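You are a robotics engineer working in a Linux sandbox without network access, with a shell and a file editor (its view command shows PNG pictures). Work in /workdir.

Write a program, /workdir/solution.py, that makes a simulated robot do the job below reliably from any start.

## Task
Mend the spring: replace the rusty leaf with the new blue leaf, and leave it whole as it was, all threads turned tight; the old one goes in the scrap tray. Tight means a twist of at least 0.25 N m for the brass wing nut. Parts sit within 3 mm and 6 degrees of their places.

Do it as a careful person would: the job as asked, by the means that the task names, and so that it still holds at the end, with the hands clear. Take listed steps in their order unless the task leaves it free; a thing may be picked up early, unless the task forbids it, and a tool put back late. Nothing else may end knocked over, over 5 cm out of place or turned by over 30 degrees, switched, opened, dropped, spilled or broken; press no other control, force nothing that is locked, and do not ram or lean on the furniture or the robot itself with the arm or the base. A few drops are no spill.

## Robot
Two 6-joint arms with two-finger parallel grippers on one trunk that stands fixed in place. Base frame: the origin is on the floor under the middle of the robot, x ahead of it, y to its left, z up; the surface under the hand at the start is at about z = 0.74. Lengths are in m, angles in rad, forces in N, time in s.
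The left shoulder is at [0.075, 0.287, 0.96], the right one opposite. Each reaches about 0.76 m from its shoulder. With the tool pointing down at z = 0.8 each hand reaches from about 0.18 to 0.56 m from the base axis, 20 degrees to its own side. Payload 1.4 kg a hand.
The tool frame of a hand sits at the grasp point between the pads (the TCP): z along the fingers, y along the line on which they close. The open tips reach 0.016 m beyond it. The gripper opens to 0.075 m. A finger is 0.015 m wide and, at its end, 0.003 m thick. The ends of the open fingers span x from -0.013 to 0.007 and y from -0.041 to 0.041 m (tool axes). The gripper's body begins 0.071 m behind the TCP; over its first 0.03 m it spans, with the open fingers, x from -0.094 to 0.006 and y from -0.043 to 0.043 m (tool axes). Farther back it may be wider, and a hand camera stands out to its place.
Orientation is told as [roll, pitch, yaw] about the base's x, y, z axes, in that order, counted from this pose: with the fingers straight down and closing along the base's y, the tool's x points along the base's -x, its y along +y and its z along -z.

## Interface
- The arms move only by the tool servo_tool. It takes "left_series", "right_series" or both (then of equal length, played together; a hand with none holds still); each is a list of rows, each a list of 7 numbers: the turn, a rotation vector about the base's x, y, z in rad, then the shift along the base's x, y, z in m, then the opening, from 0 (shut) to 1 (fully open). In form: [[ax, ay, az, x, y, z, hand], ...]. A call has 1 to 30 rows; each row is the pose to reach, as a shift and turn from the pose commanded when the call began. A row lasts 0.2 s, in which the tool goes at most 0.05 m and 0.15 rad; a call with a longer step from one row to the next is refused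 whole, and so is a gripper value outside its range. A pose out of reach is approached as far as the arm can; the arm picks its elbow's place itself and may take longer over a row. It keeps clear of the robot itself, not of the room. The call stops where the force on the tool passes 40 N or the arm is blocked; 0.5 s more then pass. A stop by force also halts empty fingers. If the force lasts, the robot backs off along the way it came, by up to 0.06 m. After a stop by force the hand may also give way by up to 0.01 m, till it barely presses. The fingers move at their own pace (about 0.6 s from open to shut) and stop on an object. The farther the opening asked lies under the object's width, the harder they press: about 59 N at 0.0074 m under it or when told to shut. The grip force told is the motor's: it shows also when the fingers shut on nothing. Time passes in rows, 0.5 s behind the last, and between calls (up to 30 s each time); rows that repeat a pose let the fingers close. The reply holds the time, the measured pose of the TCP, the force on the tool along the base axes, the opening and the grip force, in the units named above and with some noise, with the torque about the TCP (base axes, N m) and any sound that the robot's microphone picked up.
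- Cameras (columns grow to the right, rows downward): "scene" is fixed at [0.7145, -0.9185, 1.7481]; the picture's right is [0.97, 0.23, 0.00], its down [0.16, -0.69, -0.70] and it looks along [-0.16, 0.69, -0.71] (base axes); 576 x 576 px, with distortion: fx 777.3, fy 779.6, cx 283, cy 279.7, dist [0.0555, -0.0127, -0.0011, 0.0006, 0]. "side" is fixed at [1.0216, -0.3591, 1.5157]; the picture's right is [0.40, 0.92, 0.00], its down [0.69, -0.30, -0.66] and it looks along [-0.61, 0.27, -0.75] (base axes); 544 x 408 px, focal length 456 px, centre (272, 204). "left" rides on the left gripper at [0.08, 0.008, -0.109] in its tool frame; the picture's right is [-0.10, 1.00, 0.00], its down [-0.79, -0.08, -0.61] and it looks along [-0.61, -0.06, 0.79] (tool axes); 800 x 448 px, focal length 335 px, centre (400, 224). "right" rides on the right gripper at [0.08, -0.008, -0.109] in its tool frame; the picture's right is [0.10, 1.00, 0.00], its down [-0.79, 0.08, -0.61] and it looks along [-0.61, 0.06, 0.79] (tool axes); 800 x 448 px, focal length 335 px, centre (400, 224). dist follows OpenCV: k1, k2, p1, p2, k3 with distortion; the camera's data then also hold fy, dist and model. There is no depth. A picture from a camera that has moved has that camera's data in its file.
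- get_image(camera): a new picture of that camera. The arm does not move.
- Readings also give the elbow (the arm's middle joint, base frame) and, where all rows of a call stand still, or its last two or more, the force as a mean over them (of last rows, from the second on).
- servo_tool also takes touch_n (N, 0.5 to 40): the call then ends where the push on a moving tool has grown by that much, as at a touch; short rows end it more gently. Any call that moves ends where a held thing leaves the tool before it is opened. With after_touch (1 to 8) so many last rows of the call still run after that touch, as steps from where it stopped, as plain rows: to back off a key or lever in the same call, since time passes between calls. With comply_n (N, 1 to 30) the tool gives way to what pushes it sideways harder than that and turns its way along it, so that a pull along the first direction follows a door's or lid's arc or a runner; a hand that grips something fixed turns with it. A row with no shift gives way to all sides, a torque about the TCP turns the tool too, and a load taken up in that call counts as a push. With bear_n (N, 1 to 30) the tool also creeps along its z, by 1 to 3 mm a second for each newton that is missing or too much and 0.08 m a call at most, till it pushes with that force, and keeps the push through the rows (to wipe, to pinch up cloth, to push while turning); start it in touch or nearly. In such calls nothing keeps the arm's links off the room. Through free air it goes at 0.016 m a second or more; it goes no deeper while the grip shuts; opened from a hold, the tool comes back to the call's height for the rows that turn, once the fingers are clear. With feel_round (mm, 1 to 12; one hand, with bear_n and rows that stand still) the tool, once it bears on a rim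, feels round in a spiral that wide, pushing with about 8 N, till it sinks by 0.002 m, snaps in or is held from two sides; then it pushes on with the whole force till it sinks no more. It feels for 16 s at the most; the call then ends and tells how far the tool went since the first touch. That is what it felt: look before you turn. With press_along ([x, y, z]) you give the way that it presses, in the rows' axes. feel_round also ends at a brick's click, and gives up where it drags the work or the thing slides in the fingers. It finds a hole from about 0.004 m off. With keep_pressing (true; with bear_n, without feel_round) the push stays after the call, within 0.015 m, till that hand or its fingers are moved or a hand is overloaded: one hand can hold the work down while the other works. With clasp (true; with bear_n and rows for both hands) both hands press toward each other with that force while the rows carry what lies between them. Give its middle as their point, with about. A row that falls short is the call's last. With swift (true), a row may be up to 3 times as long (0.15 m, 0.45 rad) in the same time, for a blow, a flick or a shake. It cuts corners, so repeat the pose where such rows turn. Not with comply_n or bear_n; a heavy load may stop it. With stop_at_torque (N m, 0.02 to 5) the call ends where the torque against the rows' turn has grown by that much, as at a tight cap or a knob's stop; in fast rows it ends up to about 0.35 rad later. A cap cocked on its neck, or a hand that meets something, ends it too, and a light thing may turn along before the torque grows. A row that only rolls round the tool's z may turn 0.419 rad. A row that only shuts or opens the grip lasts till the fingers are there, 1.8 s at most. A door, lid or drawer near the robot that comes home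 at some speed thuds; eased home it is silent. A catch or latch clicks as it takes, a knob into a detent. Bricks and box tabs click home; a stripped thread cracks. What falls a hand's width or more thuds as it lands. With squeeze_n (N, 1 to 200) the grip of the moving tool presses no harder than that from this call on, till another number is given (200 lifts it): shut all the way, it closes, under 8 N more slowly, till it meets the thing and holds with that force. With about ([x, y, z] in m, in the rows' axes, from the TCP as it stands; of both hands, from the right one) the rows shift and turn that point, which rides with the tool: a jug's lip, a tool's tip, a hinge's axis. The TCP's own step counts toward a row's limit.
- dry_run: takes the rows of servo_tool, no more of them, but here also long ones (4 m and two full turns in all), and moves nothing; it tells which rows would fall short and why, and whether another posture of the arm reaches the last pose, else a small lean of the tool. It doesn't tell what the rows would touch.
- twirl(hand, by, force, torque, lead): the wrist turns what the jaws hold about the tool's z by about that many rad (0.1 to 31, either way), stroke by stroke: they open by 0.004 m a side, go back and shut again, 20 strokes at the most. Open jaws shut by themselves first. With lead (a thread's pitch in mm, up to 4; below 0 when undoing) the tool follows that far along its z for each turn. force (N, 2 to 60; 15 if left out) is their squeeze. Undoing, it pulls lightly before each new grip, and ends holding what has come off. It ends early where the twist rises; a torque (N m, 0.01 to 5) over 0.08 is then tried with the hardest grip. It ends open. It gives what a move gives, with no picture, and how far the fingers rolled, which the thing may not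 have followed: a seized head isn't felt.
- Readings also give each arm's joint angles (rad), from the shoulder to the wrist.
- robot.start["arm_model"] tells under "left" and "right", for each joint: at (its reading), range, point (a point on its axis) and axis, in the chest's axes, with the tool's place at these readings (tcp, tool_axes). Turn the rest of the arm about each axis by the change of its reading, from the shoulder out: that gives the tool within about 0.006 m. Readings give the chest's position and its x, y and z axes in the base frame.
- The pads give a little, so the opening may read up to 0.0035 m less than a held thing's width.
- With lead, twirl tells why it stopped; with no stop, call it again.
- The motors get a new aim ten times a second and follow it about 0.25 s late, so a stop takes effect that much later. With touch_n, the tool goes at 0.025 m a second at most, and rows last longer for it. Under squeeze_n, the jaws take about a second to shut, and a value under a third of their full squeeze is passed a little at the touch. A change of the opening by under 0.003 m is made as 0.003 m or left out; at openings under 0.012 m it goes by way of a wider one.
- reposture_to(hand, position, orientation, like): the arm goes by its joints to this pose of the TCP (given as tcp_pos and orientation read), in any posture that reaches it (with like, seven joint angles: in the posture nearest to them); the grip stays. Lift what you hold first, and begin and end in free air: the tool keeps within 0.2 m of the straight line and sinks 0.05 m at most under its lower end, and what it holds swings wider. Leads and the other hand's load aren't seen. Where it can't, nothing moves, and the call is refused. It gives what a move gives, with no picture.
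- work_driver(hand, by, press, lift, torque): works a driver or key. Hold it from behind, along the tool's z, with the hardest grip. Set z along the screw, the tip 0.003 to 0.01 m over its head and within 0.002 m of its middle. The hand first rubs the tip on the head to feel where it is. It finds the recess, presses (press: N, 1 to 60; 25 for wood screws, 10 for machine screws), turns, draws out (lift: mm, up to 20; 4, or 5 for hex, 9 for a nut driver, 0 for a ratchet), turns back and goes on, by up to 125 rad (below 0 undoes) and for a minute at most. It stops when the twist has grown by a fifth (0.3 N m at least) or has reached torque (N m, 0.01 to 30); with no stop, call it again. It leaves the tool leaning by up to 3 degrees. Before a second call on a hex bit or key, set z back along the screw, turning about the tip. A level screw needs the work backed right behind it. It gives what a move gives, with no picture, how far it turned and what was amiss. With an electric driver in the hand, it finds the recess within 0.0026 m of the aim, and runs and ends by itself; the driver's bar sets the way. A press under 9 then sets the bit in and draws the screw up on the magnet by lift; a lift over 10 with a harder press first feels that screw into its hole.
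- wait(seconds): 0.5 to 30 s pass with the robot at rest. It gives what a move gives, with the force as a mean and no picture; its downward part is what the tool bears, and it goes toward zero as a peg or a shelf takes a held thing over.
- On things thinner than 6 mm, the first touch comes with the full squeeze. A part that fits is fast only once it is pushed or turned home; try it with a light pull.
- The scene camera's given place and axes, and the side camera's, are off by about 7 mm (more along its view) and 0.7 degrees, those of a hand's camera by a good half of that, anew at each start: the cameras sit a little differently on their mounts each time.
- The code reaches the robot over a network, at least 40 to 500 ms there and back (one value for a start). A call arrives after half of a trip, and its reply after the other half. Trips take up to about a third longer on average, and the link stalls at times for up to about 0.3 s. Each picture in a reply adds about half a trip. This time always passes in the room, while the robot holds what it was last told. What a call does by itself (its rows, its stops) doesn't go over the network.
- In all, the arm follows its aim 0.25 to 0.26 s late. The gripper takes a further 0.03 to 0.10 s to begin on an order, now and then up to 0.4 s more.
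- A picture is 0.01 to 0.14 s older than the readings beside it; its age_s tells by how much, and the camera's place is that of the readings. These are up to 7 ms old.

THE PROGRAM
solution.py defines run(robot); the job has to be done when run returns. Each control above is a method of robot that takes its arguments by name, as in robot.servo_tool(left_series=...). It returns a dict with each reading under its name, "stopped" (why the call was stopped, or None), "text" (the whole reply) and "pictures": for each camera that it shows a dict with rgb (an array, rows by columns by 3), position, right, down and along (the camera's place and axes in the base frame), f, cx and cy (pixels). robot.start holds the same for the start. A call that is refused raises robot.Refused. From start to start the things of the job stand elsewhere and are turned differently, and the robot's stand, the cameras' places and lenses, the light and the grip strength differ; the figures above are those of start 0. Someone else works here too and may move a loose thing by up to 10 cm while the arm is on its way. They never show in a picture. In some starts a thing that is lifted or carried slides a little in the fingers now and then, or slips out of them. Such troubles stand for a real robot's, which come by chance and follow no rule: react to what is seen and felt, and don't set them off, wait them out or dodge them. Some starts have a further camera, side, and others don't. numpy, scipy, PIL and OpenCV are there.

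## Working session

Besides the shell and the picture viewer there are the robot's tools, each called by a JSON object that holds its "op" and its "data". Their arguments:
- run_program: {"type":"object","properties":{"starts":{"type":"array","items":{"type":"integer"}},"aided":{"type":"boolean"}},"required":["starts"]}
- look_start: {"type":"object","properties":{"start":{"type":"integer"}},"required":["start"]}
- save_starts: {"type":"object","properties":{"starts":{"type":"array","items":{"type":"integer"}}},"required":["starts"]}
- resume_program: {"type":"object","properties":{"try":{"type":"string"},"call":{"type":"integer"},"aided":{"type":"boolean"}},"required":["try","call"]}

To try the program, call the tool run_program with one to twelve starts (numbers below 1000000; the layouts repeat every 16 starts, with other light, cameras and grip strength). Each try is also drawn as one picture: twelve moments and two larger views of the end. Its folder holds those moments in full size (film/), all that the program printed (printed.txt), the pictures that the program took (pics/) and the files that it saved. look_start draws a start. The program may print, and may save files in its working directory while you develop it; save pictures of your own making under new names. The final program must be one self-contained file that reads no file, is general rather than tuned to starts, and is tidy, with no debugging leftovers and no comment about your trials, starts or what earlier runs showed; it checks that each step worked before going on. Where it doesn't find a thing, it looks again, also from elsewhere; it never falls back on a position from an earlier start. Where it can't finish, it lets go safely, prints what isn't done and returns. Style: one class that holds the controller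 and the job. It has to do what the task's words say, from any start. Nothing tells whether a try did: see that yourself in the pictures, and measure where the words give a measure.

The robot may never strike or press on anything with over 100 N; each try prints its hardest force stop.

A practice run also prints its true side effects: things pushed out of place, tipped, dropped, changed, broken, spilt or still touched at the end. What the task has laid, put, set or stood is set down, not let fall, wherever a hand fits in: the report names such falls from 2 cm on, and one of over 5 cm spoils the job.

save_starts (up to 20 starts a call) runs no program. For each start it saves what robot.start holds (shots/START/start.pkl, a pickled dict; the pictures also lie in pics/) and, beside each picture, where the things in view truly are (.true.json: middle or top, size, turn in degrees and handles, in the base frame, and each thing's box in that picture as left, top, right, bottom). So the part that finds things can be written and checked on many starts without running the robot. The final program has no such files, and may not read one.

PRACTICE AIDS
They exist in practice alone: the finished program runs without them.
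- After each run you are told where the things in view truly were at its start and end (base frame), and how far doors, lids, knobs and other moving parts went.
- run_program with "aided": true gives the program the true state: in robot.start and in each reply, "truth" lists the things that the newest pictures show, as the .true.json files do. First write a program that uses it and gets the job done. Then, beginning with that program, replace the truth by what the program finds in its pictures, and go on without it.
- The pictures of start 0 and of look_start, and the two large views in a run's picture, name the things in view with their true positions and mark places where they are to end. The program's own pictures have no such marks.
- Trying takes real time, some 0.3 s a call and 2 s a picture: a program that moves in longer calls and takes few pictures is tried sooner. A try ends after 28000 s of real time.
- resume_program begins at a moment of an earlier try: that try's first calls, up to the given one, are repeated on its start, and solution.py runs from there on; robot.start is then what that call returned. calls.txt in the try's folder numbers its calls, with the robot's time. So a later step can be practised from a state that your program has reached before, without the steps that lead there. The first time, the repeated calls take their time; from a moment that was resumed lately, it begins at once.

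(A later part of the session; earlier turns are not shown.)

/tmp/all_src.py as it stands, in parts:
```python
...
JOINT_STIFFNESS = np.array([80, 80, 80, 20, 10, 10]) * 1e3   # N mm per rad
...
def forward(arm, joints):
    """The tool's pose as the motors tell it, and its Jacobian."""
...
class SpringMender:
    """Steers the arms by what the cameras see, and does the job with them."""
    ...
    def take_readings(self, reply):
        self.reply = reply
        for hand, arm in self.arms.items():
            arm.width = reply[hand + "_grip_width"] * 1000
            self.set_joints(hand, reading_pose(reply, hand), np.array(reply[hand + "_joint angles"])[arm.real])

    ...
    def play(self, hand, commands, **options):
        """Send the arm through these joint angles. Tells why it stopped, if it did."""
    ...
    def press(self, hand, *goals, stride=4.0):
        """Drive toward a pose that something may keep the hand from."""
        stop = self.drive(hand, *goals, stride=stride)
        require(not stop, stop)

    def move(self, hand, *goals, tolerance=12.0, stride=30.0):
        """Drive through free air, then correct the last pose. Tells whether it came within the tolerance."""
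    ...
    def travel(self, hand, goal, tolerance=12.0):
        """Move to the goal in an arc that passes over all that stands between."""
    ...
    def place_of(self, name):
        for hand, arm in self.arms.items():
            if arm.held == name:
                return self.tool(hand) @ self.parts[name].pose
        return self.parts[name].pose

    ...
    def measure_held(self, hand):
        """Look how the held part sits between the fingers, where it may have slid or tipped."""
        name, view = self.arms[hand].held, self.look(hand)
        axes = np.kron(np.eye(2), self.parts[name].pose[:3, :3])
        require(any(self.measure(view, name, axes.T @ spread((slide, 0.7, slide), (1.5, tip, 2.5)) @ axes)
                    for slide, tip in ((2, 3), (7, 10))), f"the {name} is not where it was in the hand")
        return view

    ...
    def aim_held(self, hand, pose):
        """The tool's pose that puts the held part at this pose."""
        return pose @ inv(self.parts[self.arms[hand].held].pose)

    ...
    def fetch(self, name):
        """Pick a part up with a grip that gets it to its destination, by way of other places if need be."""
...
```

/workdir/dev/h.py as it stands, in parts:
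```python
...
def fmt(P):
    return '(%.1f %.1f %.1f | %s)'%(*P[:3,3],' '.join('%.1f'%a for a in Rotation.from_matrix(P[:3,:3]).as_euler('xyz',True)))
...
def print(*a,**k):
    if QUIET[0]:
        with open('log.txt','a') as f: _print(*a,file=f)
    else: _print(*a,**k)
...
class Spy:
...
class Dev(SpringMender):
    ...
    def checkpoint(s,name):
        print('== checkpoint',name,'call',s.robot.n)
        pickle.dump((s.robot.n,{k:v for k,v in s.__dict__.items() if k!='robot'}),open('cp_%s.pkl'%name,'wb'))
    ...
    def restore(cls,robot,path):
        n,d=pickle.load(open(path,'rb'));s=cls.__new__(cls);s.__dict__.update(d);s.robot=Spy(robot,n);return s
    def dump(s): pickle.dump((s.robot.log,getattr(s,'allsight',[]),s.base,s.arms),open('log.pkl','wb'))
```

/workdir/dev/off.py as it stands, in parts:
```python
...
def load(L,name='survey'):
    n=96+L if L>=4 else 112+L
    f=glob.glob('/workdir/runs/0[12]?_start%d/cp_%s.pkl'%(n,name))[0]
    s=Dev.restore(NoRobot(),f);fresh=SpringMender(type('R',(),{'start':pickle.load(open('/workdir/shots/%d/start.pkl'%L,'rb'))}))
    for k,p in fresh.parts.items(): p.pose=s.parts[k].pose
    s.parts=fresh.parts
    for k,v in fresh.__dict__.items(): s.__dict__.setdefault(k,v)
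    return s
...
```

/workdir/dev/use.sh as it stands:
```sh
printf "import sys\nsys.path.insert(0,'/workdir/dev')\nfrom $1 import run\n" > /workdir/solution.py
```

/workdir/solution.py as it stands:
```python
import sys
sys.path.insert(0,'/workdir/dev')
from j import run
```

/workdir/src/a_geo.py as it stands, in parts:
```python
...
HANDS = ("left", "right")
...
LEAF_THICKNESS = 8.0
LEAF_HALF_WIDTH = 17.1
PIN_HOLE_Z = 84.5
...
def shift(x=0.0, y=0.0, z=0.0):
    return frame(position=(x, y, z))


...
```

```bash
cd /workdir; sed -i 's/LEAF_HALF_WIDTH = 17.1/LEAF_HALF_WIDTH = 17.3/' src/a_geo.py
python - <<'E'
s=open('/workdir/dev/h.py').read()
s=s.replace("s.__dict__.update(d);s.robot=Spy(robot,n);return s","""s.__dict__.update(d);s.robot=Spy(robot,n)
        fresh=SpringMender(type('R',(),{'start':pickle.load(open('/workdir/shots/0/start.pkl','rb'))}))
        for k,p in fresh.parts.items():
            for a in ('pose','fitted','spot','rest_height'): setattr(p,a,getattr(s.parts[k],a))
            if k=='nut' and hasattr(s.parts[k],'grips'): p.grips=s.parts[k].grips
        s.parts=fresh.parts
        for k,v in fresh.__dict__.items(): s.__dict__.setdefault(k,v)
        for h in HANDS:
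            for k,v in vars(fresh.arms[h]).items(): vars(s.arms[h]).setdefault(k,v)
        return s""")
open('/workdir/dev/h.py','w').write(s)
E
cat > dev/x11.py <<'E'
from h import *
from h import _print
def run(robot):
    s=Dev.restore(robot,'/workdir/runs/022_start4/cp_7.pkl');name='blue leaf';p=s.parts[name]
    try:
        hand,goal=s.fetch(name);arm=s.arms[hand];above=shift(z=118.3-84)@goal
        s.travel(hand,s.aim_held(hand,shift(y=-45,z=10)@above));s.measure_held(hand)
        s.move(hand,s.aim_held(hand,above),tolerance=2,stride=6);s.checkpoint('above')
        for off in ((2.5,0),(-2.5,1.5),(0,-3)):
            s.move(hand,s.aim_held(hand,shift(*off)@above),tolerance=1.5,stride=6)
            s.press(hand,s.aim_held(hand,shift(*off,-7)@above));print('before',fmt(s.place_of(name)))
            r=s.robot.servo_tool(left_series=[[0,0,0,0,0,0,0]]*3,bear_n=5,feel_round=5,press_along=[0,0,-1]);s.take_readings(r)
            print(r['text']);print('after',fmt(s.place_of(name)),'cmd-joints',arm.command-arm.joints,'sag',arm.sag*1e3)
            s.play(hand,[arm.command]*2);print('hold',fmt(s.place_of(name)))
            arm.command,arm.lead=arm.joints,-arm.sag-arm.load*forward(arm,arm.joints)[1][2]/JOINT_STIFFNESS
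            s.measure_held(hand)
            s.move(hand,s.aim_held(hand,above),tolerance=2,stride=6)
    finally: s.dump()
E
sh dev/use.sh x11
```

```text
(no output)
```

{"op": "resume_program", "data": {"try": "022_start4", "call": 209, "aided": true}}

```text
start 4: the program ran to its end; ended at 665 s after 44 calls; force stops 0; side effects: sp mid is still touched; picture: runs/023_start4/film.png
truly, at the start (base frame, m): long black leaf middle [0.435, 0.223, 0.804], turned -45.0 degrees; blue leaf middle [0.305, 0.289, 0.749], turned -139.0 degrees; short black leaf middle [0.435, 0.223, 0.826], turned -45.0 degrees; red clip pin middle [0.354, 0.294, 0.824], turned -45.0 degrees; red clip pin middle [0.507, 0.142, 0.824], turned -45.0 degrees; brass wing nut middle [0.435, 0.223, 0.844], turned -45.0 degrees; rusty leaf middle [0.435, 0.223, 0.815], turned -45.0 degrees; scrap top [0.53, -0.064, 0.744], turned -45.0 degrees; scrap tray middle [0.53, -0.064, 0.752], turned -45.0 degrees; leaflet middle [0.662, 0.426, 0.873], turned -35.0 degrees
truly, at the end (base frame, m): long black leaf middle [0.435, 0.223, 0.804], turned -45.0 degrees; blue leaf middle [0.44, 0.223, 0.845], turned 136.0 degrees; short black leaf middle [0.349, 0.156, 0.746], turned -45.0 degrees; red clip pin middle [0.265, 0.144, 0.747], turned -180.0 degrees; red clip pin middle [0.567, 0.236, 0.747], turned -120.0 degrees; brass wing nut middle [0.488, 0.319, 0.752], turned -44.0 degrees; rusty leaf middle [0.522, -0.057, 0.753], turned -44.0 degrees; scrap top [0.53, -0.064, 0.744], turned -45.0 degrees; leaflet middle [0.662, 0.426, 0.873], turned -35.0 degrees; scrap tray middle [0.53, -0.064, 0.752], turned -45.0 degrees
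```

```bash
cd /workdir; sed -n '/checkpoint above/,$p' runs/023_start4/log.txt | grep -v "^right_\|^chest\|elbow\|joint angles\|    fit\|orientation\|grip_width\|grasp_force\|moment\|^$" | cut -c1-330 | head -90
```

```text
== checkpoint above call 225
  #226 t582 l -> (1 0 121) off [-0.3 0.5 0.9 | 0.17 -0.14 0.01] F [-4. -2. -6.] M [ 0.04  0.01 -0.03] w 34.9 
  #227 t584 l -> (1 0 114) off [0.5 -0.0 4.3 | 0.19 -0.49 0.17] F [-1. -0. -3.] M [-0.04  0.07  0.01] w 34.9 
before (3.0 -0.0 115.6 | -0.2 0.5 -179.8)
time: 596.5
left_tcp_pos: [0.4347, 0.2244, 0.8319]
left_force: [0.4, 0.0, 1.4]
left_mean force: [0.15, -0.44, 1.61]
left joints allow a turn about the tool's z of: [1.571, -2.618]
the left tool went since the first touch: [-0.0009, 0.0011, -0.008]
stopped in row 3 (left hand): it sank and bears again, or is held from two sides; the commanded pose is now the measured one
after (1.2 0.9 92.4 | 0.6 1.3 -179.7) cmd-joints [ 0.01 -0.02 -0.07  0.09  0.03  0.  ] sag [ 0.21  0.67 -0.68 -3.11 -0.67  0.22]
hold (1.3 0.9 92.4 | 0.6 1.3 -179.7)
    meas blue leaf True (2.9 1.2 91.5 | -0.3 1.5 179.9) in hand (-1.4 -0.2 1.9 | 179.3 1.4 -0.1)
  #231 t601 l -> (-1 0 120) off [1.9 -0.0 -6.4 | -0.19 -0.33 -0.17] F [-0. -0. -7.] M [ 0.02 -0.11  0.02] w 34.9 
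  #232 t602 l -> (-1 0 120) off [1.7 0.7 -3.4 | -0.14 -0.21 -0.10] F [ 1. -1. -8.] M [-0.04 -0.08  0.  ] w 34.9 
  #233 t604 l -> (-1 0 120) off [2.2 0.7 -0.7 | 0.10 -0.49 -0.09] F [ 2.  1. -7.] M [-0.03 -0.1   0.01] w 34.9 
  #234 t605 l -> (-1 0 120) off [1.7 1.8 0.7 | 0.77 -0.22 0.17] F [ 2.  2. -6.] M [-0.01 -0.06 -0.04] w 34.9 
  #235 t607 l -> (-1 0 120) off [-0.1 0.7 0.8 | 0.25 -0.02 0.27] F [ 3.  1. -6.] M [0.01 0.01 0.01] w 34.9 
  #236 t608 l -> (-4 2 120) off [-0.2 -0.5 -0.3 | -0.02 0.07 -0.10] F [ 3.  3. -6.] M [0.01 0.05 0.05] w 34.9 
  #237 t610 l -> (-4 2 113) off [0.3 0.3 5.2 | 0.17 -0.21 -0.04] F [ 2.  1. -1.] M [-0.05 -0.01  0.03] w 34.9 
before (-2.2 1.8 116.5 | -0.2 0.2 180.0)
time: 627.4
left_tcp_pos: [0.4316, 0.2275, 0.8565]
left_force: [-3.5, 0.2, 2.4]
left_mean force: [-0.48, -0.59, 1.98]
left joints allow a turn about the tool's z of: [1.571, -2.618]
the left tool went since the first touch: [-0.0002, 0.001, 0.0]
after (-1.9 1.0 115.8 | 0.6 0.5 180.0) cmd-joints [ 0.   -0.02 -0.   -0.    0.02  0.  ] sag [-0.22 -2.76 -2.09  6.7  -0.87 -0.22]
hold (-1.9 1.0 115.8 | 0.6 0.5 180.0)
    meas blue leaf True (-3.9 1.4 112.4 | 1.9 -0.0 -179.9) in hand (0.8 -0.1 4.5 | -179.1 1.9 -0.1)
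  #241 t631 l -> (1 0 123) off [0.1 3.7 -5.0 | 0.99 0.43 0.45] F [-0.  0. -3.] M [-0.14  0.03  0.02] w 34.9 
  #242 t633 l -> (1 0 123) off [0.9 2.5 -4.4 | 0.66 0.24 0.04] F [-0.  0. -5.] M [-0.03  0.09  0.05] w 34.9 
  #243 t634 l -> (1 0 123) off [1.7 2.3 -4.2 | 0.78 0.14 0.04] F [ 0. -0. -7.] M [-0.02  0.06  0.03] w 34.9 
  #244 t636 l -> (1 -3 123) off [3.8 4.9 -4.1 | 0.91 -0.26 -0.17] F [ 3.  3. -6.] M [-0.05  0.05  0.  ] w 34.9 
  #245 t637 l -> (1 -3 123) off [4.0 4.4 -4.3 | 1.14 -0.47 0.01] F [-1.  1. -6.] M [ 0.    0.01 -0.03] w 34.9 
  #246 t639 l -> (1 -3 123) off [4.2 3.6 -4.0 | 0.91 -0.48 -0.05] F [ 1.  2. -6.] M [ 0.    0.01 -0.01] w 34.9 
  #247 t640 l -> (1 -3 116) off [3.5 4.1 2.5 | 1.16 -0.76 0.07] F [ 2.  1. -4.] M [-0.01 -0.04 -0.04] w 34.9 
before (3.6 1.2 113.8 | -1.2 0.8 -179.9)
time: 658.0
left_tcp_pos: [0.4376, 0.2229, 0.8563]
left_force: [-7.0, 1.3, 2.5]
left_mean force: [-0.71, -0.58, 1.82]
left joints allow a turn about the tool's z of: [1.571, -2.618]
the left tool went since the first touch: [-0.0001, 0.0002, -0.0003]
after (3.4 2.5 112.6 | 0.5 0.1 -179.7) cmd-joints [ 0.01 -0.08  0.03  0.02  0.01  0.01] sag [-0.22 -2.76 -2.09  6.7  -0.87 -0.22]
hold (3.4 2.5 112.6 | 0.5 0.1 -179.7)
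    meas blue leaf True (1.1 1.5 113.1 | 1.0 0.0 -179.8) in hand (3.2 -0.1 3.6 | -178.7 2.2 -0.2)
  #251 t662 l -> (3 0 122) off [3.3 3.5 -4.3 | 0.95 -0.12 0.44] F [ 3.  1. -2.] M [-0.13  0.16  0.14] w 34.9 
  #252 t663 l -> (3 0 122) off [2.5 3.6 -4.1 | 0.96 -0.24 0.49] F [ 3.  1. -4.] M [-0.07  0.11  0.12] w 34.9 
  #253 t665 l -> (3 0 122) off [2.7 3.3 -4.1 | 0.96 -0.24 0.44] F [-0. -1. -5.] M [-0.03  0.11  0.18] w 34.9 
```

```bash
cd /workdir; ls; ls src dev; wc -l src/*; cat src/a_geo.py
```

```text
dev
pics
runs
shots
solution.py
src
src_old
start0
view
dev:
G.pkl
P1.pkl
P2.pkl
P3.pkl
__pycache__
an1.py
an2.py
an3.py
an4.py
an5.py
ba.py
ba2.py
base.py
col0.py
col1.py
coldata.pkl
e1.py
e2.py
edge.py
fit0.py
geo.py
grip.py
grip1.py
grip2.py
h.py
hull.py
hull2.py
j.py
kin.py
lg.sh
mont.py
o1.py
o2.py
o3.py
o4.py
o5.py
o6.py
o7.py
off.py
slab.py
t1.py
t2.py
t3.py
top.py
top2.py
use.sh
views.pkl
views2.pkl
views3.pkl
x1.py
x10.py
x11.py
x2.py
x3.py
x4.py
x5.py
x6.py
x7.py
x8.py
x9.py
zoom.py

src:
a_geo.py
b_vis.py
c_kin.py
d_ctl.py
e_job.py
  242 src/a_geo.py
  263 src/b_vis.py
  146 src/c_kin.py
  482 src/d_ctl.py
  297 src/e_job.py
 1430 total
"""Mend a leaf spring: swap its rusty leaf for the blue one.

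Lengths are in millimetres. Poses are 4 x 4 matrices in the frame of the spring's stand: x runs
along the spring, y from the pins' heads to their tips, z up from the table. The hand cameras
measure where the hands truly are by fitting a model of the spring to their pictures.
"""
from functools import partial, reduce
from itertools import product
from types import SimpleNamespace

import cv2
import numpy as np
from numpy.linalg import inv, norm
from scipy import ndimage
from scipy.spatial.transform import Rotation

HANDS = ("left", "right")
TABLE_HEIGHT = 740.0
FULL_OPENING = 75.0

# Materials, with the mean and spread of their colours (see material_maps). PLAIN is anything but wood.
WOOD, GREEN, DARK, STEEL, RED, BRASS, RUST, BLUE, PLAIN, FINGER = range(10)
COLOURS = np.array([
    [(0.00, 0.01, -0.06), (0.035, 0.05, 0.22)],
    [(-0.22, 0.09, -0.72), (0.06, 0.05, 0.29)],
    [(-0.02, 0.19, -0.86), (0.045, 0.045, 0.28)],
    [(-0.12, 0.25, -0.20), (0.06, 0.06, 0.33)],
    [(0.87, 0.12, -0.67), (0.17, 0.09, 0.39)],
    [(0.19, -0.65, -0.85), (0.09, 0.22, 0.50)],
    [(0.37, -0.18, -0.58), (0.07, 0.07, 0.26)],
    [(-0.38, 0.62, -0.47), (0.09, 0.09, 0.28)]], np.float32)

CLIP_X = 108.0
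BOLT_TOP = 105.3
LEAF_THICKNESS = 8.0
LEAF_HALF_WIDTH = 17.3
PIN_HOLE_Z = 84.5
PIN_HOME_Y = -41.2
TRAY_FLOOR = 4.0
NUT_HUB = (0.0, 0.0, 2.5)
NUT_PITCH = 1.5
NUT_TIGHT = 0.6
DRAG_LIFT = 7.0
AIMS = np.array([(0, 0), (0, 0), (1, 0), (-1, 0), (0, 1), (0, -1), (1, 1), (-1, -1), (1, -1), (-1, 1)]) * 1.4


# ---------------------------------------------------------------- poses

def frame(rotation=np.eye(3), position=(0, 0, 0)):
    pose = np.eye(4)
    pose[:3, :3], pose[:3, 3] = rotation, position
    return pose


def rotation(vector):
    return cv2.Rodrigues(np.array(vector, float))[0]


def rotation_vector(matrix):
    return Rotation.from_matrix(matrix).as_rotvec()


def shift(x=0.0, y=0.0, z=0.0):
    return frame(position=(x, y, z))


def turn(axis, degrees):
    return frame(rotation(np.eye(3)["xyz".index(axis)] * np.radians(degrees)))


def carry(pose, points):
    return points @ pose[:3, :3].T + pose[:3, 3]


def nudge(pose, step):
    """The pose shifted by step[:3] and turned about its own origin by step[3:]."""
    return frame(rotation(step[3:]) @ pose[:3, :3], pose[:3, 3] + step[:3])


def gap(start, goal):
    """The step that nudges start into goal."""
    return np.r_[goal[:3, 3] - start[:3, 3], rotation_vector(goal[:3, :3] @ start[:3, :3].T)]


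def near(pose, other, millimetres, degrees):
    step = gap(pose, other)
    return norm(step[:3]) < millimetres and norm(step[3:]) < np.radians(degrees)


def heading(pose):
    return np.degrees(np.arctan2(pose[1, 0], pose[0, 0]))


def level(x, y, z, yaw):
    """Level poses, one for each element of the arguments."""
    x, y, z, yaw = (np.ravel(each) for each in np.broadcast_arrays(x, y, z, np.radians(yaw)))
    poses = np.tile(np.eye(4), (len(x), 1, 1))
    poses[:, :3, :3], poses[:, :3, 3] = Rotation.from_rotvec(np.outer(yaw, (0, 0, 1))).as_matrix(), np.c_[x, y, z]
    return poses


def spread(millimetres, degrees):
    """Covariance of a step, from the standard deviations of its shift and its turn."""
    return np.diag(np.r_[np.ones(3) * millimetres, np.ones(3) * np.radians(degrees)] ** 2)


def grip(position, yaw, lean):
    """A tool pose. At yaw 0 the jaws close along y and a lean points the fingers toward +x."""
    return shift(*position) @ turn("z", yaw) @ turn("y", 180 - lean)


def pinch(point, yaw, lean):
    """The grip that has the lowest corner of the fingertips level with the point, and their middle over it."""
    return shift(z=4.1 * abs(np.sin(np.radians(lean)))) @ grip(point, yaw, lean) @ shift(-2.4, 0, -15.6)


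# ---------------------------------------------------------------- shapes

def prism(outline, low, high, axis=2):
    return np.array([np.insert(np.array(outline, float), axis, end, 1) for end in (low, high)])


def box(x0, x1, y0, y1, z0, z1):
    return prism([(x0, y0), (x1, y0), (x1, y1), (x0, y1)], z0, z1)


def rod(radius, low, high, axis=2, sides=12):
    angles = (np.arange(sides) + 0.5) * 2 * np.pi / sides
    return prism(radius * np.c_[np.cos(angles), np.sin(angles)], low, high, axis)


def solid(pieces):
    """Corners, face planes and edges of a body made of convex (material, two rings) pieces."""
    corners, normals, offsets, materials, first, edges = [], [], [], [], [], []
    for material, rings in pieces:
        count, corner, face = rings.shape[1], len(corners), len(normals)
        middle = rings.mean((0, 1))
        sides = [rings[[0, 0, 1, 1], [i, (i + 1) % count, (i + 1) % count, i]] for i in range(count)]
        for polygon in [*rings, *sides]:
            spokes = polygon - polygon.mean(0)
            normal = np.cross(spokes, np.roll(spokes, -1, 0)).sum(0)
            normal *= np.sign(normal @ (polygon.mean(0) - middle)) / norm(normal)
            normals.append(normal)
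            offsets.append(normal @ polygon.mean(0))
            materials.append(material)
        for i in range(count):
            j = (i + 1) % count
            edges += [(corner + i, corner + j, face, face + 2 + i),
                      (corner + count + i, corner + count + j, face + 1, face + 2 + i),
                      (corner + j, corner + count + j, face + 2 + i, face + 2 + j)]
        first.append(face)
        corners += list(rings.reshape(-1, 3))
    points = [np.linspace(corners[i], corners[j], int(norm(corners[j] - corners[i]) / 12) + 2) for i, j, _, _ in edges]
    return SimpleNamespace(
        hulls=[rings.reshape(-1, 3) for _, rings in pieces], points=np.unique(np.vstack(points).round(), axis=0),
        corners=np.array(corners), normals=np.array(normals), offsets=np.array(offsets),
        materials=np.array(materials), first=np.array(first), edges=np.array(edges),
        piece=np.searchsorted(first, np.arange(len(normals)), "right") - 1)


def leaf_pieces(half_length, material, top=0.0, tip_width=11.1):
    """An arched leaf, with the middle of its upper face at the height top."""
    stations = np.r_[np.linspace(23.5, half_length - 14, int(half_length / 32) + 1), half_length]
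    rings = []
    for x in np.r_[-stations[::-1], stations]:
        width = tip_width if abs(x) == half_length else LEAF_HALF_WIDTH
        run = abs(x) - 23.5
        z = top - run ** 2 / 1070 + 2.65 * (run / 200) ** 3
        rings.append([(x, -width, z), (x, width, z),
                      (x, width, z - LEAF_THICKNESS), (x, -width, z - LEAF_THICKNESS)])
    return [(material, np.array(rings[i:i + 2])) for i in range(len(rings) - 1)]


def leaf_solid(half_length, material):
    return solid(leaf_pieces(half_length, material) + [(PLAIN, rod(4.8, -1, 0.1, sides=16))])


def stand_solid():
    """The base plate with the bolt, the clips and the two leaves that stay on it."""
    pieces = [(GREEN, box(-255, 255, -40, 40, 0, 4)), (GREEN, box(-21.8, 21.8, -14.2, 14.2, 4, 60)),
              (STEEL, rod(4.1, 68, BOLT_TOP))]
    for x in (1, -1):
        pieces.append((STEEL, rod(5.6, -25.9, 25.9, 1) + [222.6 * x, 0, 20.5]))
        for y in (1, -1):
            flare = [(18.3, 88.8), (21.1, 88.8), (23.6, 97), (20.8, 97)]
            pieces += [(material, rings * [x, y, 1]) for material, rings in (
                (STEEL, rod(6.5, 4, 11.2, sides=6) + [170, 29.2, 0]),
                (GREEN, box(210, 235.2, 20.1, 25.7, 4, 31.5)),
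                (STEEL, box(CLIP_X - 11, CLIP_X + 11, 18.3, 21.1, 48.6, 88.8)),
                (STEEL, prism(flare, CLIP_X - 11, CLIP_X + 11, 0)))]
    return solid(pieces + leaf_pieces(224.4, DARK, 68, LEAF_HALF_WIDTH) + leaf_pieces(165, DARK, 76))


def pin_solid():
    """A pin along y, with the outer end of its head at the origin."""
    point = np.array([rod(2.7, 66, 70, 1)[0], rod(1.5, 66, 70, 1)[1]])
    return solid([(RED, box(-6.8, 6.8, 0, 20, -6.8, 6.8)), (STEEL, rod(2.7, 20, 66, 1)), (STEEL, point)])


def nut_solid():
    wing = prism([(11.3, 4.3), (23.9, 9.6), (23.9, 23.5), (21.4, 24.8), (15, 24.8), (8.7, 12.8)], -2.3, 2.3, 1)
    return solid([(BRASS, rod(10.4, 0, 12.4, sides=20)), (BRASS, wing), (BRASS, wing * [-1, 1, 1])])


def tray_solid():
    walls = [box(152, 155, -50, 50, 0, 25), box(-155, 155, 47, 50, 0, 25)]
    return solid([(STEEL, box(-152, 152, -47, 47, 0, 4))] + [(PLAIN, wall * [k, k, 1]) for wall in walls for k in (1, -1)])


def trunk_solid():
    """The slab that carries the arms, and the arms' feet, in the base frame."""
    return solid([(PLAIN, box(-80, 163, -428, 428, 798, 860))]
                 + [(PLAIN, rod(48, 860, 1000, sides=8) + [60, y, 0]) for y in (300, -300)])


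def hand_points(hand, opening):
    """Points on the outside of a whole hand, with its camera and wrist, in the tool frame."""
    finger = np.array([box(-1.7, 6.5, 0, 3.5, 15.6, 0)[0], box(-75, 6.5, 0, 27, -62, 0)[0]]) + [0, opening / 2, 0]
    camera = box(70, 102, -6, 22, -135, -100) * [1, 1 if hand == "left" else -1, 1]
    return solid([(FINGER, rings) for rings in (
        finger, finger * [1, -1, 1], camera, box(0, 70, -5, 5, -128, -118), box(-76, -12, -32, 32, -230, -101),
        box(-94, 6, -43, 43, -101, -70), box(-94, 6, -14, 14, -71, -70))]).points


def gripper_solid(hand, opening):
    """The fingers and their rail in the tool frame."""
    mirror = 1 if hand == "left" else -1
    levels = (15.6, 2, -6.5, -35, -50.6, -61.7)
    backs = (-1.7, -12.9, -21.5, -46.5, -64.1, -74.9)
    insides = (0, -0.4, 0.2, 1.8, 3.4, 4.2)
    pieces = [box(-80, -1.8, -38.1, 38.1, -100, -70.2),
              (box(-60, 5.2, -35.3, 24.7, -70.1, -63.2) + [0, opening / 2, 0]) * [1, mirror, 1]]
    for side, ridge, bevel, outsides in ((-1, 0.4, 0.5, (3.5, 6.1, 6.7, 18.1, 25, 26.6)),
                                         (1, -0.8, 3.0, (3.2, 5.8, 8.6, 20.4, 26.7, 26.9))):
        rings = [[(6.5, inside, z), (6.5, outside - (0.5 if z > 0 else bevel), z),
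                  (6.0 if z > 0 else ridge, outside, z), (back, inside + 0.2, z), (back, inside, z)]
                 for z, back, inside, outside in zip(levels, backs, insides, outsides)]
        rings = (np.array(rings) + [0, opening / 2, 0]) * [1, side * mirror, 1]
        pieces += [rings[i:i + 2] for i in range(len(rings) - 1)]
    return solid([(FINGER, rings) for rings in pieces])
```

```bash
cd /workdir; cat src/b_vis.py
```

```text
# ---------------------------------------------------------------- pictures

def material_maps(rgb):
    """For each material, how likely each pixel shows it; colours count from that of the table."""
    logs = np.log(cv2.GaussianBlur(rgb.astype(np.float32), (0, 0), 0.8) + 8)
    colour = np.dstack([logs[..., 0] - logs[..., 1], logs[..., 2] - logs[..., 1], logs.mean(2)])
    few = colour[::4, ::4].reshape(-1, 3)
    wood = few[((few > (0.02, -0.36, 4.5)) & (few < (0.26, -0.13, 6))).all(1)]
    colour -= np.median(wood, 0) if len(wood) > 300 else np.float32([0.12, -0.24, 4.85])
    odds = np.array([(1 + (((colour - mean) / sigma) ** 2).sum(2) / 6) ** -4.5 / sigma.prod()
                     for mean, sigma in COLOURS])
    odds /= odds.sum(0) + 0.5
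    return np.vstack([odds, 1 - odds[:1]])


def read_picture(picture):
    """A picture free of distortion, with its lens and the camera's pose in the base frame."""
    rgb, focal = picture["rgb"], np.array([picture["f"], picture.get("fy", picture["f"])])
    centre = np.array([picture["cx"], picture["cy"]]) - 0.5
    if "dist" in picture:
        matrix = np.array([[focal[0], 0, centre[0]], [0, focal[1], centre[1]], [0, 0, 1]])
        rgb = cv2.undistort(np.ascontiguousarray(rgb), matrix, np.array(picture["dist"], float))
    axes = Rotation.from_matrix(np.array([picture[key] for key in ("right", "down", "along")]).T)
    return SimpleNamespace(
        rgb=rgb, focal=focal, centre=centre, size=np.array(rgb.shape[1::-1]), maps=material_maps(rgb),
        shade=np.sqrt(rgb.astype(np.float32) + 4) * 16,
        told=frame(axes.as_matrix(), np.array(picture["position"]) * 1000))


def project(view, points):
    return points[..., :2] / np.maximum(points[..., 2:], 1) * view.focal + view.centre


def rays_through(view, pixels):
    return np.c_[(pixels - view.centre) / view.focal, np.ones(len(pixels))]


def pick(image, pixels, outside=0.0):
    return cv2.remap(image, pixels.astype(np.float32), None, cv2.INTER_LINEAR, borderValue=outside)


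def cast(bodies, rays):
    """What each ray from the camera meets first among the bodies {name: (solid, pose)}."""
    hit = SimpleNamespace(depth=np.full(len(rays), np.inf), body=np.full(len(rays), "", object),
                          material=np.full(len(rays), WOOD), normal=np.zeros((len(rays), 3)))
    for name, (shape, pose) in bodies.items():
        corners = carry(pose, shape.corners)
        flat = corners[:, :2] / np.maximum(corners[:, 2:], 1e-3)
        near = np.flatnonzero(((rays[:, :2] >= flat.min(0)) & (rays[:, :2] <= flat.max(0))).all(1))
        if not len(near):
            continue
        normals = shape.normals @ pose[:3, :3].T
        slopes = (rays[near] @ normals.T).astype(np.float32)
        slopes[np.abs(slopes) < 1e-9] = 1e-9
        depths = (shape.offsets + normals @ pose[:3, 3]).astype(np.float32) / slopes
        entries = np.where(slopes < 0, depths, -1e9)
        enter = np.maximum.reduceat(entries, shape.first, 1)
        leave = np.minimum.reduceat(np.where(slopes > 0, depths, 1e9), shape.first, 1)
        enter = np.where((enter < leave) & (enter > 0), enter, np.inf)
        closer = enter.min(1) < hit.depth[near]
        near, enter, entries = near[closer], enter[closer], entries[closer]
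        face = np.where(shape.piece == enter.argmin(1)[:, None], entries, -2e9).argmax(1)
        hit.depth[near], hit.body[near] = enter.min(1), name
        hit.material[near], hit.normal[near] = shape.materials[face], normals[face]
    return hit


def outline(view, bodies, names, spacing=4.0):
    """Points on the edges of the named bodies that show in the picture, and the way across them."""
    starts, ends = [], []
    for shape, pose in (bodies[name] for name in names):
        front = shape.normals @ inv(pose)[:3, 3] > shape.offsets
        i, j, left, right = shape.edges.T
        sharp = (shape.normals[left] * shape.normals[right]).sum(1) < 0.75
        corners = carry(pose, shape.corners)
        shown = (front[left] != front[right]) | (front[left] & sharp)
        shown &= (corners[i, 2] > 5) & (corners[j, 2] > 5)
        starts.append(corners[i[shown]])
        ends.append(corners[j[shown]])
    starts, ends = np.vstack(starts), np.vstack(ends)
    along = project(view, ends) - project(view, starts)
    counts = np.minimum(np.round(norm(along, axis=1) / spacing), 300).astype(int)
    edge = np.repeat(np.arange(len(counts)), counts)
    share = (np.arange(len(edge)) - np.repeat(np.cumsum(counts) - counts, counts) + 0.5) / counts[edge]
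    points = starts[edge] + (ends - starts)[edge] * share[:, None]
    pixels = project(view, points)
    across = along[edge] @ [[0, 1], [-1, 0]] / norm(along[edge], axis=1)[:, None]
    keep = ((pixels > 5) & (pixels < view.size - 6)).all(1)
    keep[keep] = cast(bodies, rays_through(view, pixels[keep])).depth > points[keep, 2] - 0.7
    points, pixels, across = points[keep], pixels[keep], across[keep]
    a, b, far_a, far_b = (cast(bodies, rays_through(view, pixels + step * across)) for step in (-1.3, 1.3, -3.5, 3.5))
    crease = (a.material != WOOD) & ((a.normal * b.normal).sum(1) < 0.75)
    crease &= (far_a.material == a.material) & (far_b.material == a.material)
    keep = np.where(a.material == b.material, crease, True)
    if "gripper" in names:
        keep &= a.material != b.material
    else:
        keep &= ~np.any([(side.material == FINGER) & (side.depth < points[:, 2] + 3) for side in (far_a, far_b)], 0)
    across[b.depth < a.depth] *= -1
    return points[keep], across[keep]


def find_edges(view, pixels, across, reach):
    """How far across each point the picture's nearest clear edge lies, and how strong it is."""
    steps = np.arange(-reach - 1, reach + 1.01, 0.5)
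    line = pixels[:, None] + steps[:, None] * across[:, None]
    along = (across @ [[0, 1], [-1, 0]])[:, None]
    shades = sum(pick(view.shade, np.clip(line + side * along, 0, view.size - 1)) for side in (-1, 0, 1)) / 3
    slope, steps = norm(shades[:, 4:] - shades[:, :-4], axis=2), steps[2:-2]
    peaks = (slope[:, 1:-1] >= slope[:, :-2]) & (slope[:, 1:-1] > slope[:, 2:])
    merit = peaks * np.sqrt(slope[:, 1:-1]) * np.exp(-0.5 * (steps[1:-1] / (0.7 * reach)) ** 2)
    best, rows = merit.argmax(1) + 1, np.arange(len(pixels))
    before, peak, after = (slope[rows, best + k] for k in (-1, 0, 1))
    offsets = steps[best] + 0.25 * (before - after) / np.minimum(before - 2 * peak + after, -1e-6)
    found = merit.max(1) > 0
    return offsets * found, peak * found


def probes(view, bodies, names):
    """Points beside the named bodies' edges, by (material, whether it should show there)."""
    points, across = outline(view, bodies, names, 3.0)
    pixels = project(view, points)
    own = cast(bodies, rays_through(view, pixels - 1.3 * across)).material
    rays = rays_through(view, np.vstack([pixels + step * across for step in (-6, -2.5, 2.5, 6)]))
    hit, depth = cast(bodies, rays), np.tile(points[:, 2], 4)
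    inside = np.isin(hit.body, names)
    material = np.where(inside, hit.material, np.tile(own, 4))
    usable = (inside | ((hit.depth > depth) & (hit.material != material))) & ~np.isin(material, (WOOD, FINGER))
    points = rays * np.where(inside, hit.depth, depth)[:, None]
    groups = {}
    for key in sorted(set(zip(material[usable], inside[usable]))):
        members = points[usable & (material == key[0]) & (inside == key[1])]
        groups[key] = members[np.linspace(0, len(members) - 1, min(len(members), 50)).astype(int)]
    return groups


def cover(view, bodies):
    """The pixels behind which the bodies lie."""
    mask = np.zeros(view.size[::-1], np.uint8)
    for shape, pose in bodies:
        for corners in shape.hulls:
            corners = carry(pose, corners)
            points = np.linspace(corners[:, None], corners, 2 if corners[:, 2].min() > 20 else 30).reshape(-1, 3)
            if (points[:, 2] > 20).any():
                cv2.fillConvexPoly(mask, cv2.convexHull(project(view, points[points[:, 2] > 20]).astype(np.int32)), 1)
    return cv2.dilate(mask, np.ones((5, 5))) > 0


def search(view, groups, anchor, covariance, hidden):
    """The step of the anchor frame that best lays the probes on their materials, and their score."""
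    random = np.random.default_rng(0)
    local = {key: carry(inv(anchor), points).astype(np.float32) for key, points in groups.items()}
    total = sum(map(len, local.values()))

    def places(steps, points):
        axes = (anchor[:3, :3] @ Rotation.from_rotvec(steps[:, 3:]).as_matrix()).astype(np.float32)
        return project(view, points @ axes.transpose(0, 2, 1) + carry(anchor, steps[:, :3])[:, None].astype(np.float32))

    mean, cloud = np.zeros(6), covariance
    scatter = places(random.multivariate_normal(mean, cloud, 50), np.vstack(list(local.values()))).std(0).mean()
    maps = {material: np.where(hidden, 0.3, view.maps[material]).astype(np.float32) for material, _ in local}
    for blur in (blur for blur in (9, 6, 4, 3, 2, 1.5, 1, 0.7) if blur <= max(1, scatter)):
        steps = random.multivariate_normal(mean, cloud, 3000 if cloud is covariance else 800)
        blurred = {material: cv2.GaussianBlur(image, (0, 0), blur) for material, image in maps.items()}
        scores = 0
        for (material, inside), points in local.items():
            shown = pick(blurred[material], places(steps, points), 0.3)
            scores = scores + (shown if inside else 1 - shown).sum(1) / total
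        best = np.argsort(0.001 * ((steps @ inv(covariance)) * steps).sum(1) - scores)[:40]
        mean, cloud = steps[best[:15]].mean(0), 1.3 * np.cov(steps[best].T) + 1e-4 * covariance
    return mean, scores[best[0]]


def fit(view, bodies, names, anchor, covariance, riders=()):
    """Fit the named bodies to the picture by moving the anchor frame, which the riders follow too.

    All poses are in the camera's frame; the covariance is that of a step in the anchor's own axes.
    """
    result = SimpleNamespace(step=np.zeros(6), score=0.0, agreement=0.0, points=np.zeros((0, 3)))

    def moved():
        motion = anchor @ nudge(np.eye(4), result.step) @ inv(anchor)
        return {name: (shape, motion @ pose if name in (*names, *riders) else pose)
                for name, (shape, pose) in bodies.items()}

    if len(outline(view, bodies, names)[0]) < 15:
        return result
    hidden = cover(view, [bodies[name] for name in bodies if name == "gripper" and name not in names])
    groups = probes(view, bodies, names)
    for (_, inside), points in groups.items():
        if inside:
            for pixel in project(view, points).astype(int):
                cv2.circle(hidden.view(np.uint8), tuple(map(int, pixel)), 6, 0, -1)
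    if groups:
        result.step, result.score = search(view, groups, anchor, covariance, hidden)
    for reach in (4, 3, 2, 2):
        points, across = outline(view, moved(), names, 4.0 if "stand" in names else 2.5)
        if len(points) < 15:
            result.agreement = 0.0
            return result
        offsets, strengths = find_edges(view, project(view, points), across, reach)
        pull = view.focal[0] / points[:, 2:] * np.c_[across, -(across * points[:, :2]).sum(1) / points[:, 2]]
        arms = points - carry(anchor, result.step[:3])
        slopes = np.c_[pull @ anchor[:3, :3], np.cross(arms, pull) @ anchor[:3, :3]]
        misfit = offsets
        for _ in range(4):
            weights = np.clip(strengths / 25, 0, 1) ** 2 / (1 + (misfit / (0.25 * reach)) ** 2)
            weights *= 4 * min(1.0, 100 / max(weights.sum(), 1))
            # Blur moves all edges a little inward or outward, which must not be taken for distance.
            shares = weights / (weights.sum() + 5)
            centred = slopes - shares @ slopes
            result.information = centred.T @ (slopes * weights[:, None])
            change = np.linalg.solve(result.information + inv(covariance),
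                                     centred.T @ (weights * offsets) - inv(covariance) @ result.step)
            misfit = offsets - shares @ offsets - centred @ change
        result.step = gap(np.eye(4), nudge(nudge(np.eye(4), result.step), change))
        result.points, result.bias = points, shares @ (offsets - slopes @ change)
        result.agreement = np.mean((np.abs(misfit) < 0.8) & (strengths > 10))
    return result


def plan_view(view, image, middle, half_size, cell, height, outside=0.0):
    """The image as it lies on a level plane, on a square grid of cells round the middle."""
    steps = np.arange(-half_size, half_size + cell / 2, cell)
    x, y = np.meshgrid(middle[0] + steps, middle[1] + steps)
    points = carry(inv(view.pose), np.dstack([x, y, x * 0 + height]))
    steep = view.pose[2, 3] - height > 0.35 * norm(points, axis=2)
    return np.where(steep & (points[..., 2] > 1), pick(image, project(view, points), outside), np.float32(outside))


def spot(view, bodies, middle, radius, hidden, explained):
    """Where on the table the bodies match the picture best: their level pose and its score."""
    size = max(norm(carry(pose, shape.corners)[:, :2], axis=1).max() for shape, pose in bodies.values())
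    cell = np.clip(size / 40, 1.5, 4.0)
    count, margin = int(size / cell) + 5, int(radius / cell)
    steps = np.arange(-count, count + 1) * cell
    x, y = np.meshgrid(steps, steps)
    above = shift(z=5000) @ turn("x", 180)
    hit = cast({name: (shape, inv(above) @ pose) for name, (shape, pose) in bodies.items()},
               np.c_[x.ravel() / 5000, -y.ravel() / 5000, np.ones(x.size)])
    layers = []
    for material in set(hit.material) - {WOOD, PLAIN}:
        inside = (hit.material == material).reshape(x.shape).astype(np.uint8)
        if inside.sum() * cell ** 2 < 150:
            continue
        ring = cv2.dilate(inside, np.ones((7, 7))) - inside
        image = np.where(hidden, 0.1, view.maps[material] * ~explained - 0.4 * view.maps[WOOD]).astype(np.float32)
        height = 5000 - np.median(hit.depth[hit.material == material])
        layers.append((np.float32(inside / inside.sum() - 0.6 * ring / ring.sum()),
                       plan_view(view, image, middle, (count + margin) * cell, cell, height, 0.1)))
    distance = np.hypot(*np.meshgrid(*[np.arange(-margin, margin + 1) / margin] * 2))
    best = (-1.0, None)
    for yaw in range(0, 360, 4):
        spin = cv2.getRotationMatrix2D((count, count), -yaw, 1)
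        scores = sum(cv2.matchTemplate(plane, cv2.warpAffine(pattern, spin, x.shape), cv2.TM_CCORR)
                     for pattern, plane in layers) / len(layers) - 0.05 * distance
        row, column = np.unravel_index(scores.argmax(), scores.shape)
        if scores[row, column] > best[0]:
            place = shift(middle[0] + (column - margin) * cell, middle[1] + (row - margin) * cell)
            best = (scores[row, column], place @ turn("z", yaw))
    return best[1], best[0]
```

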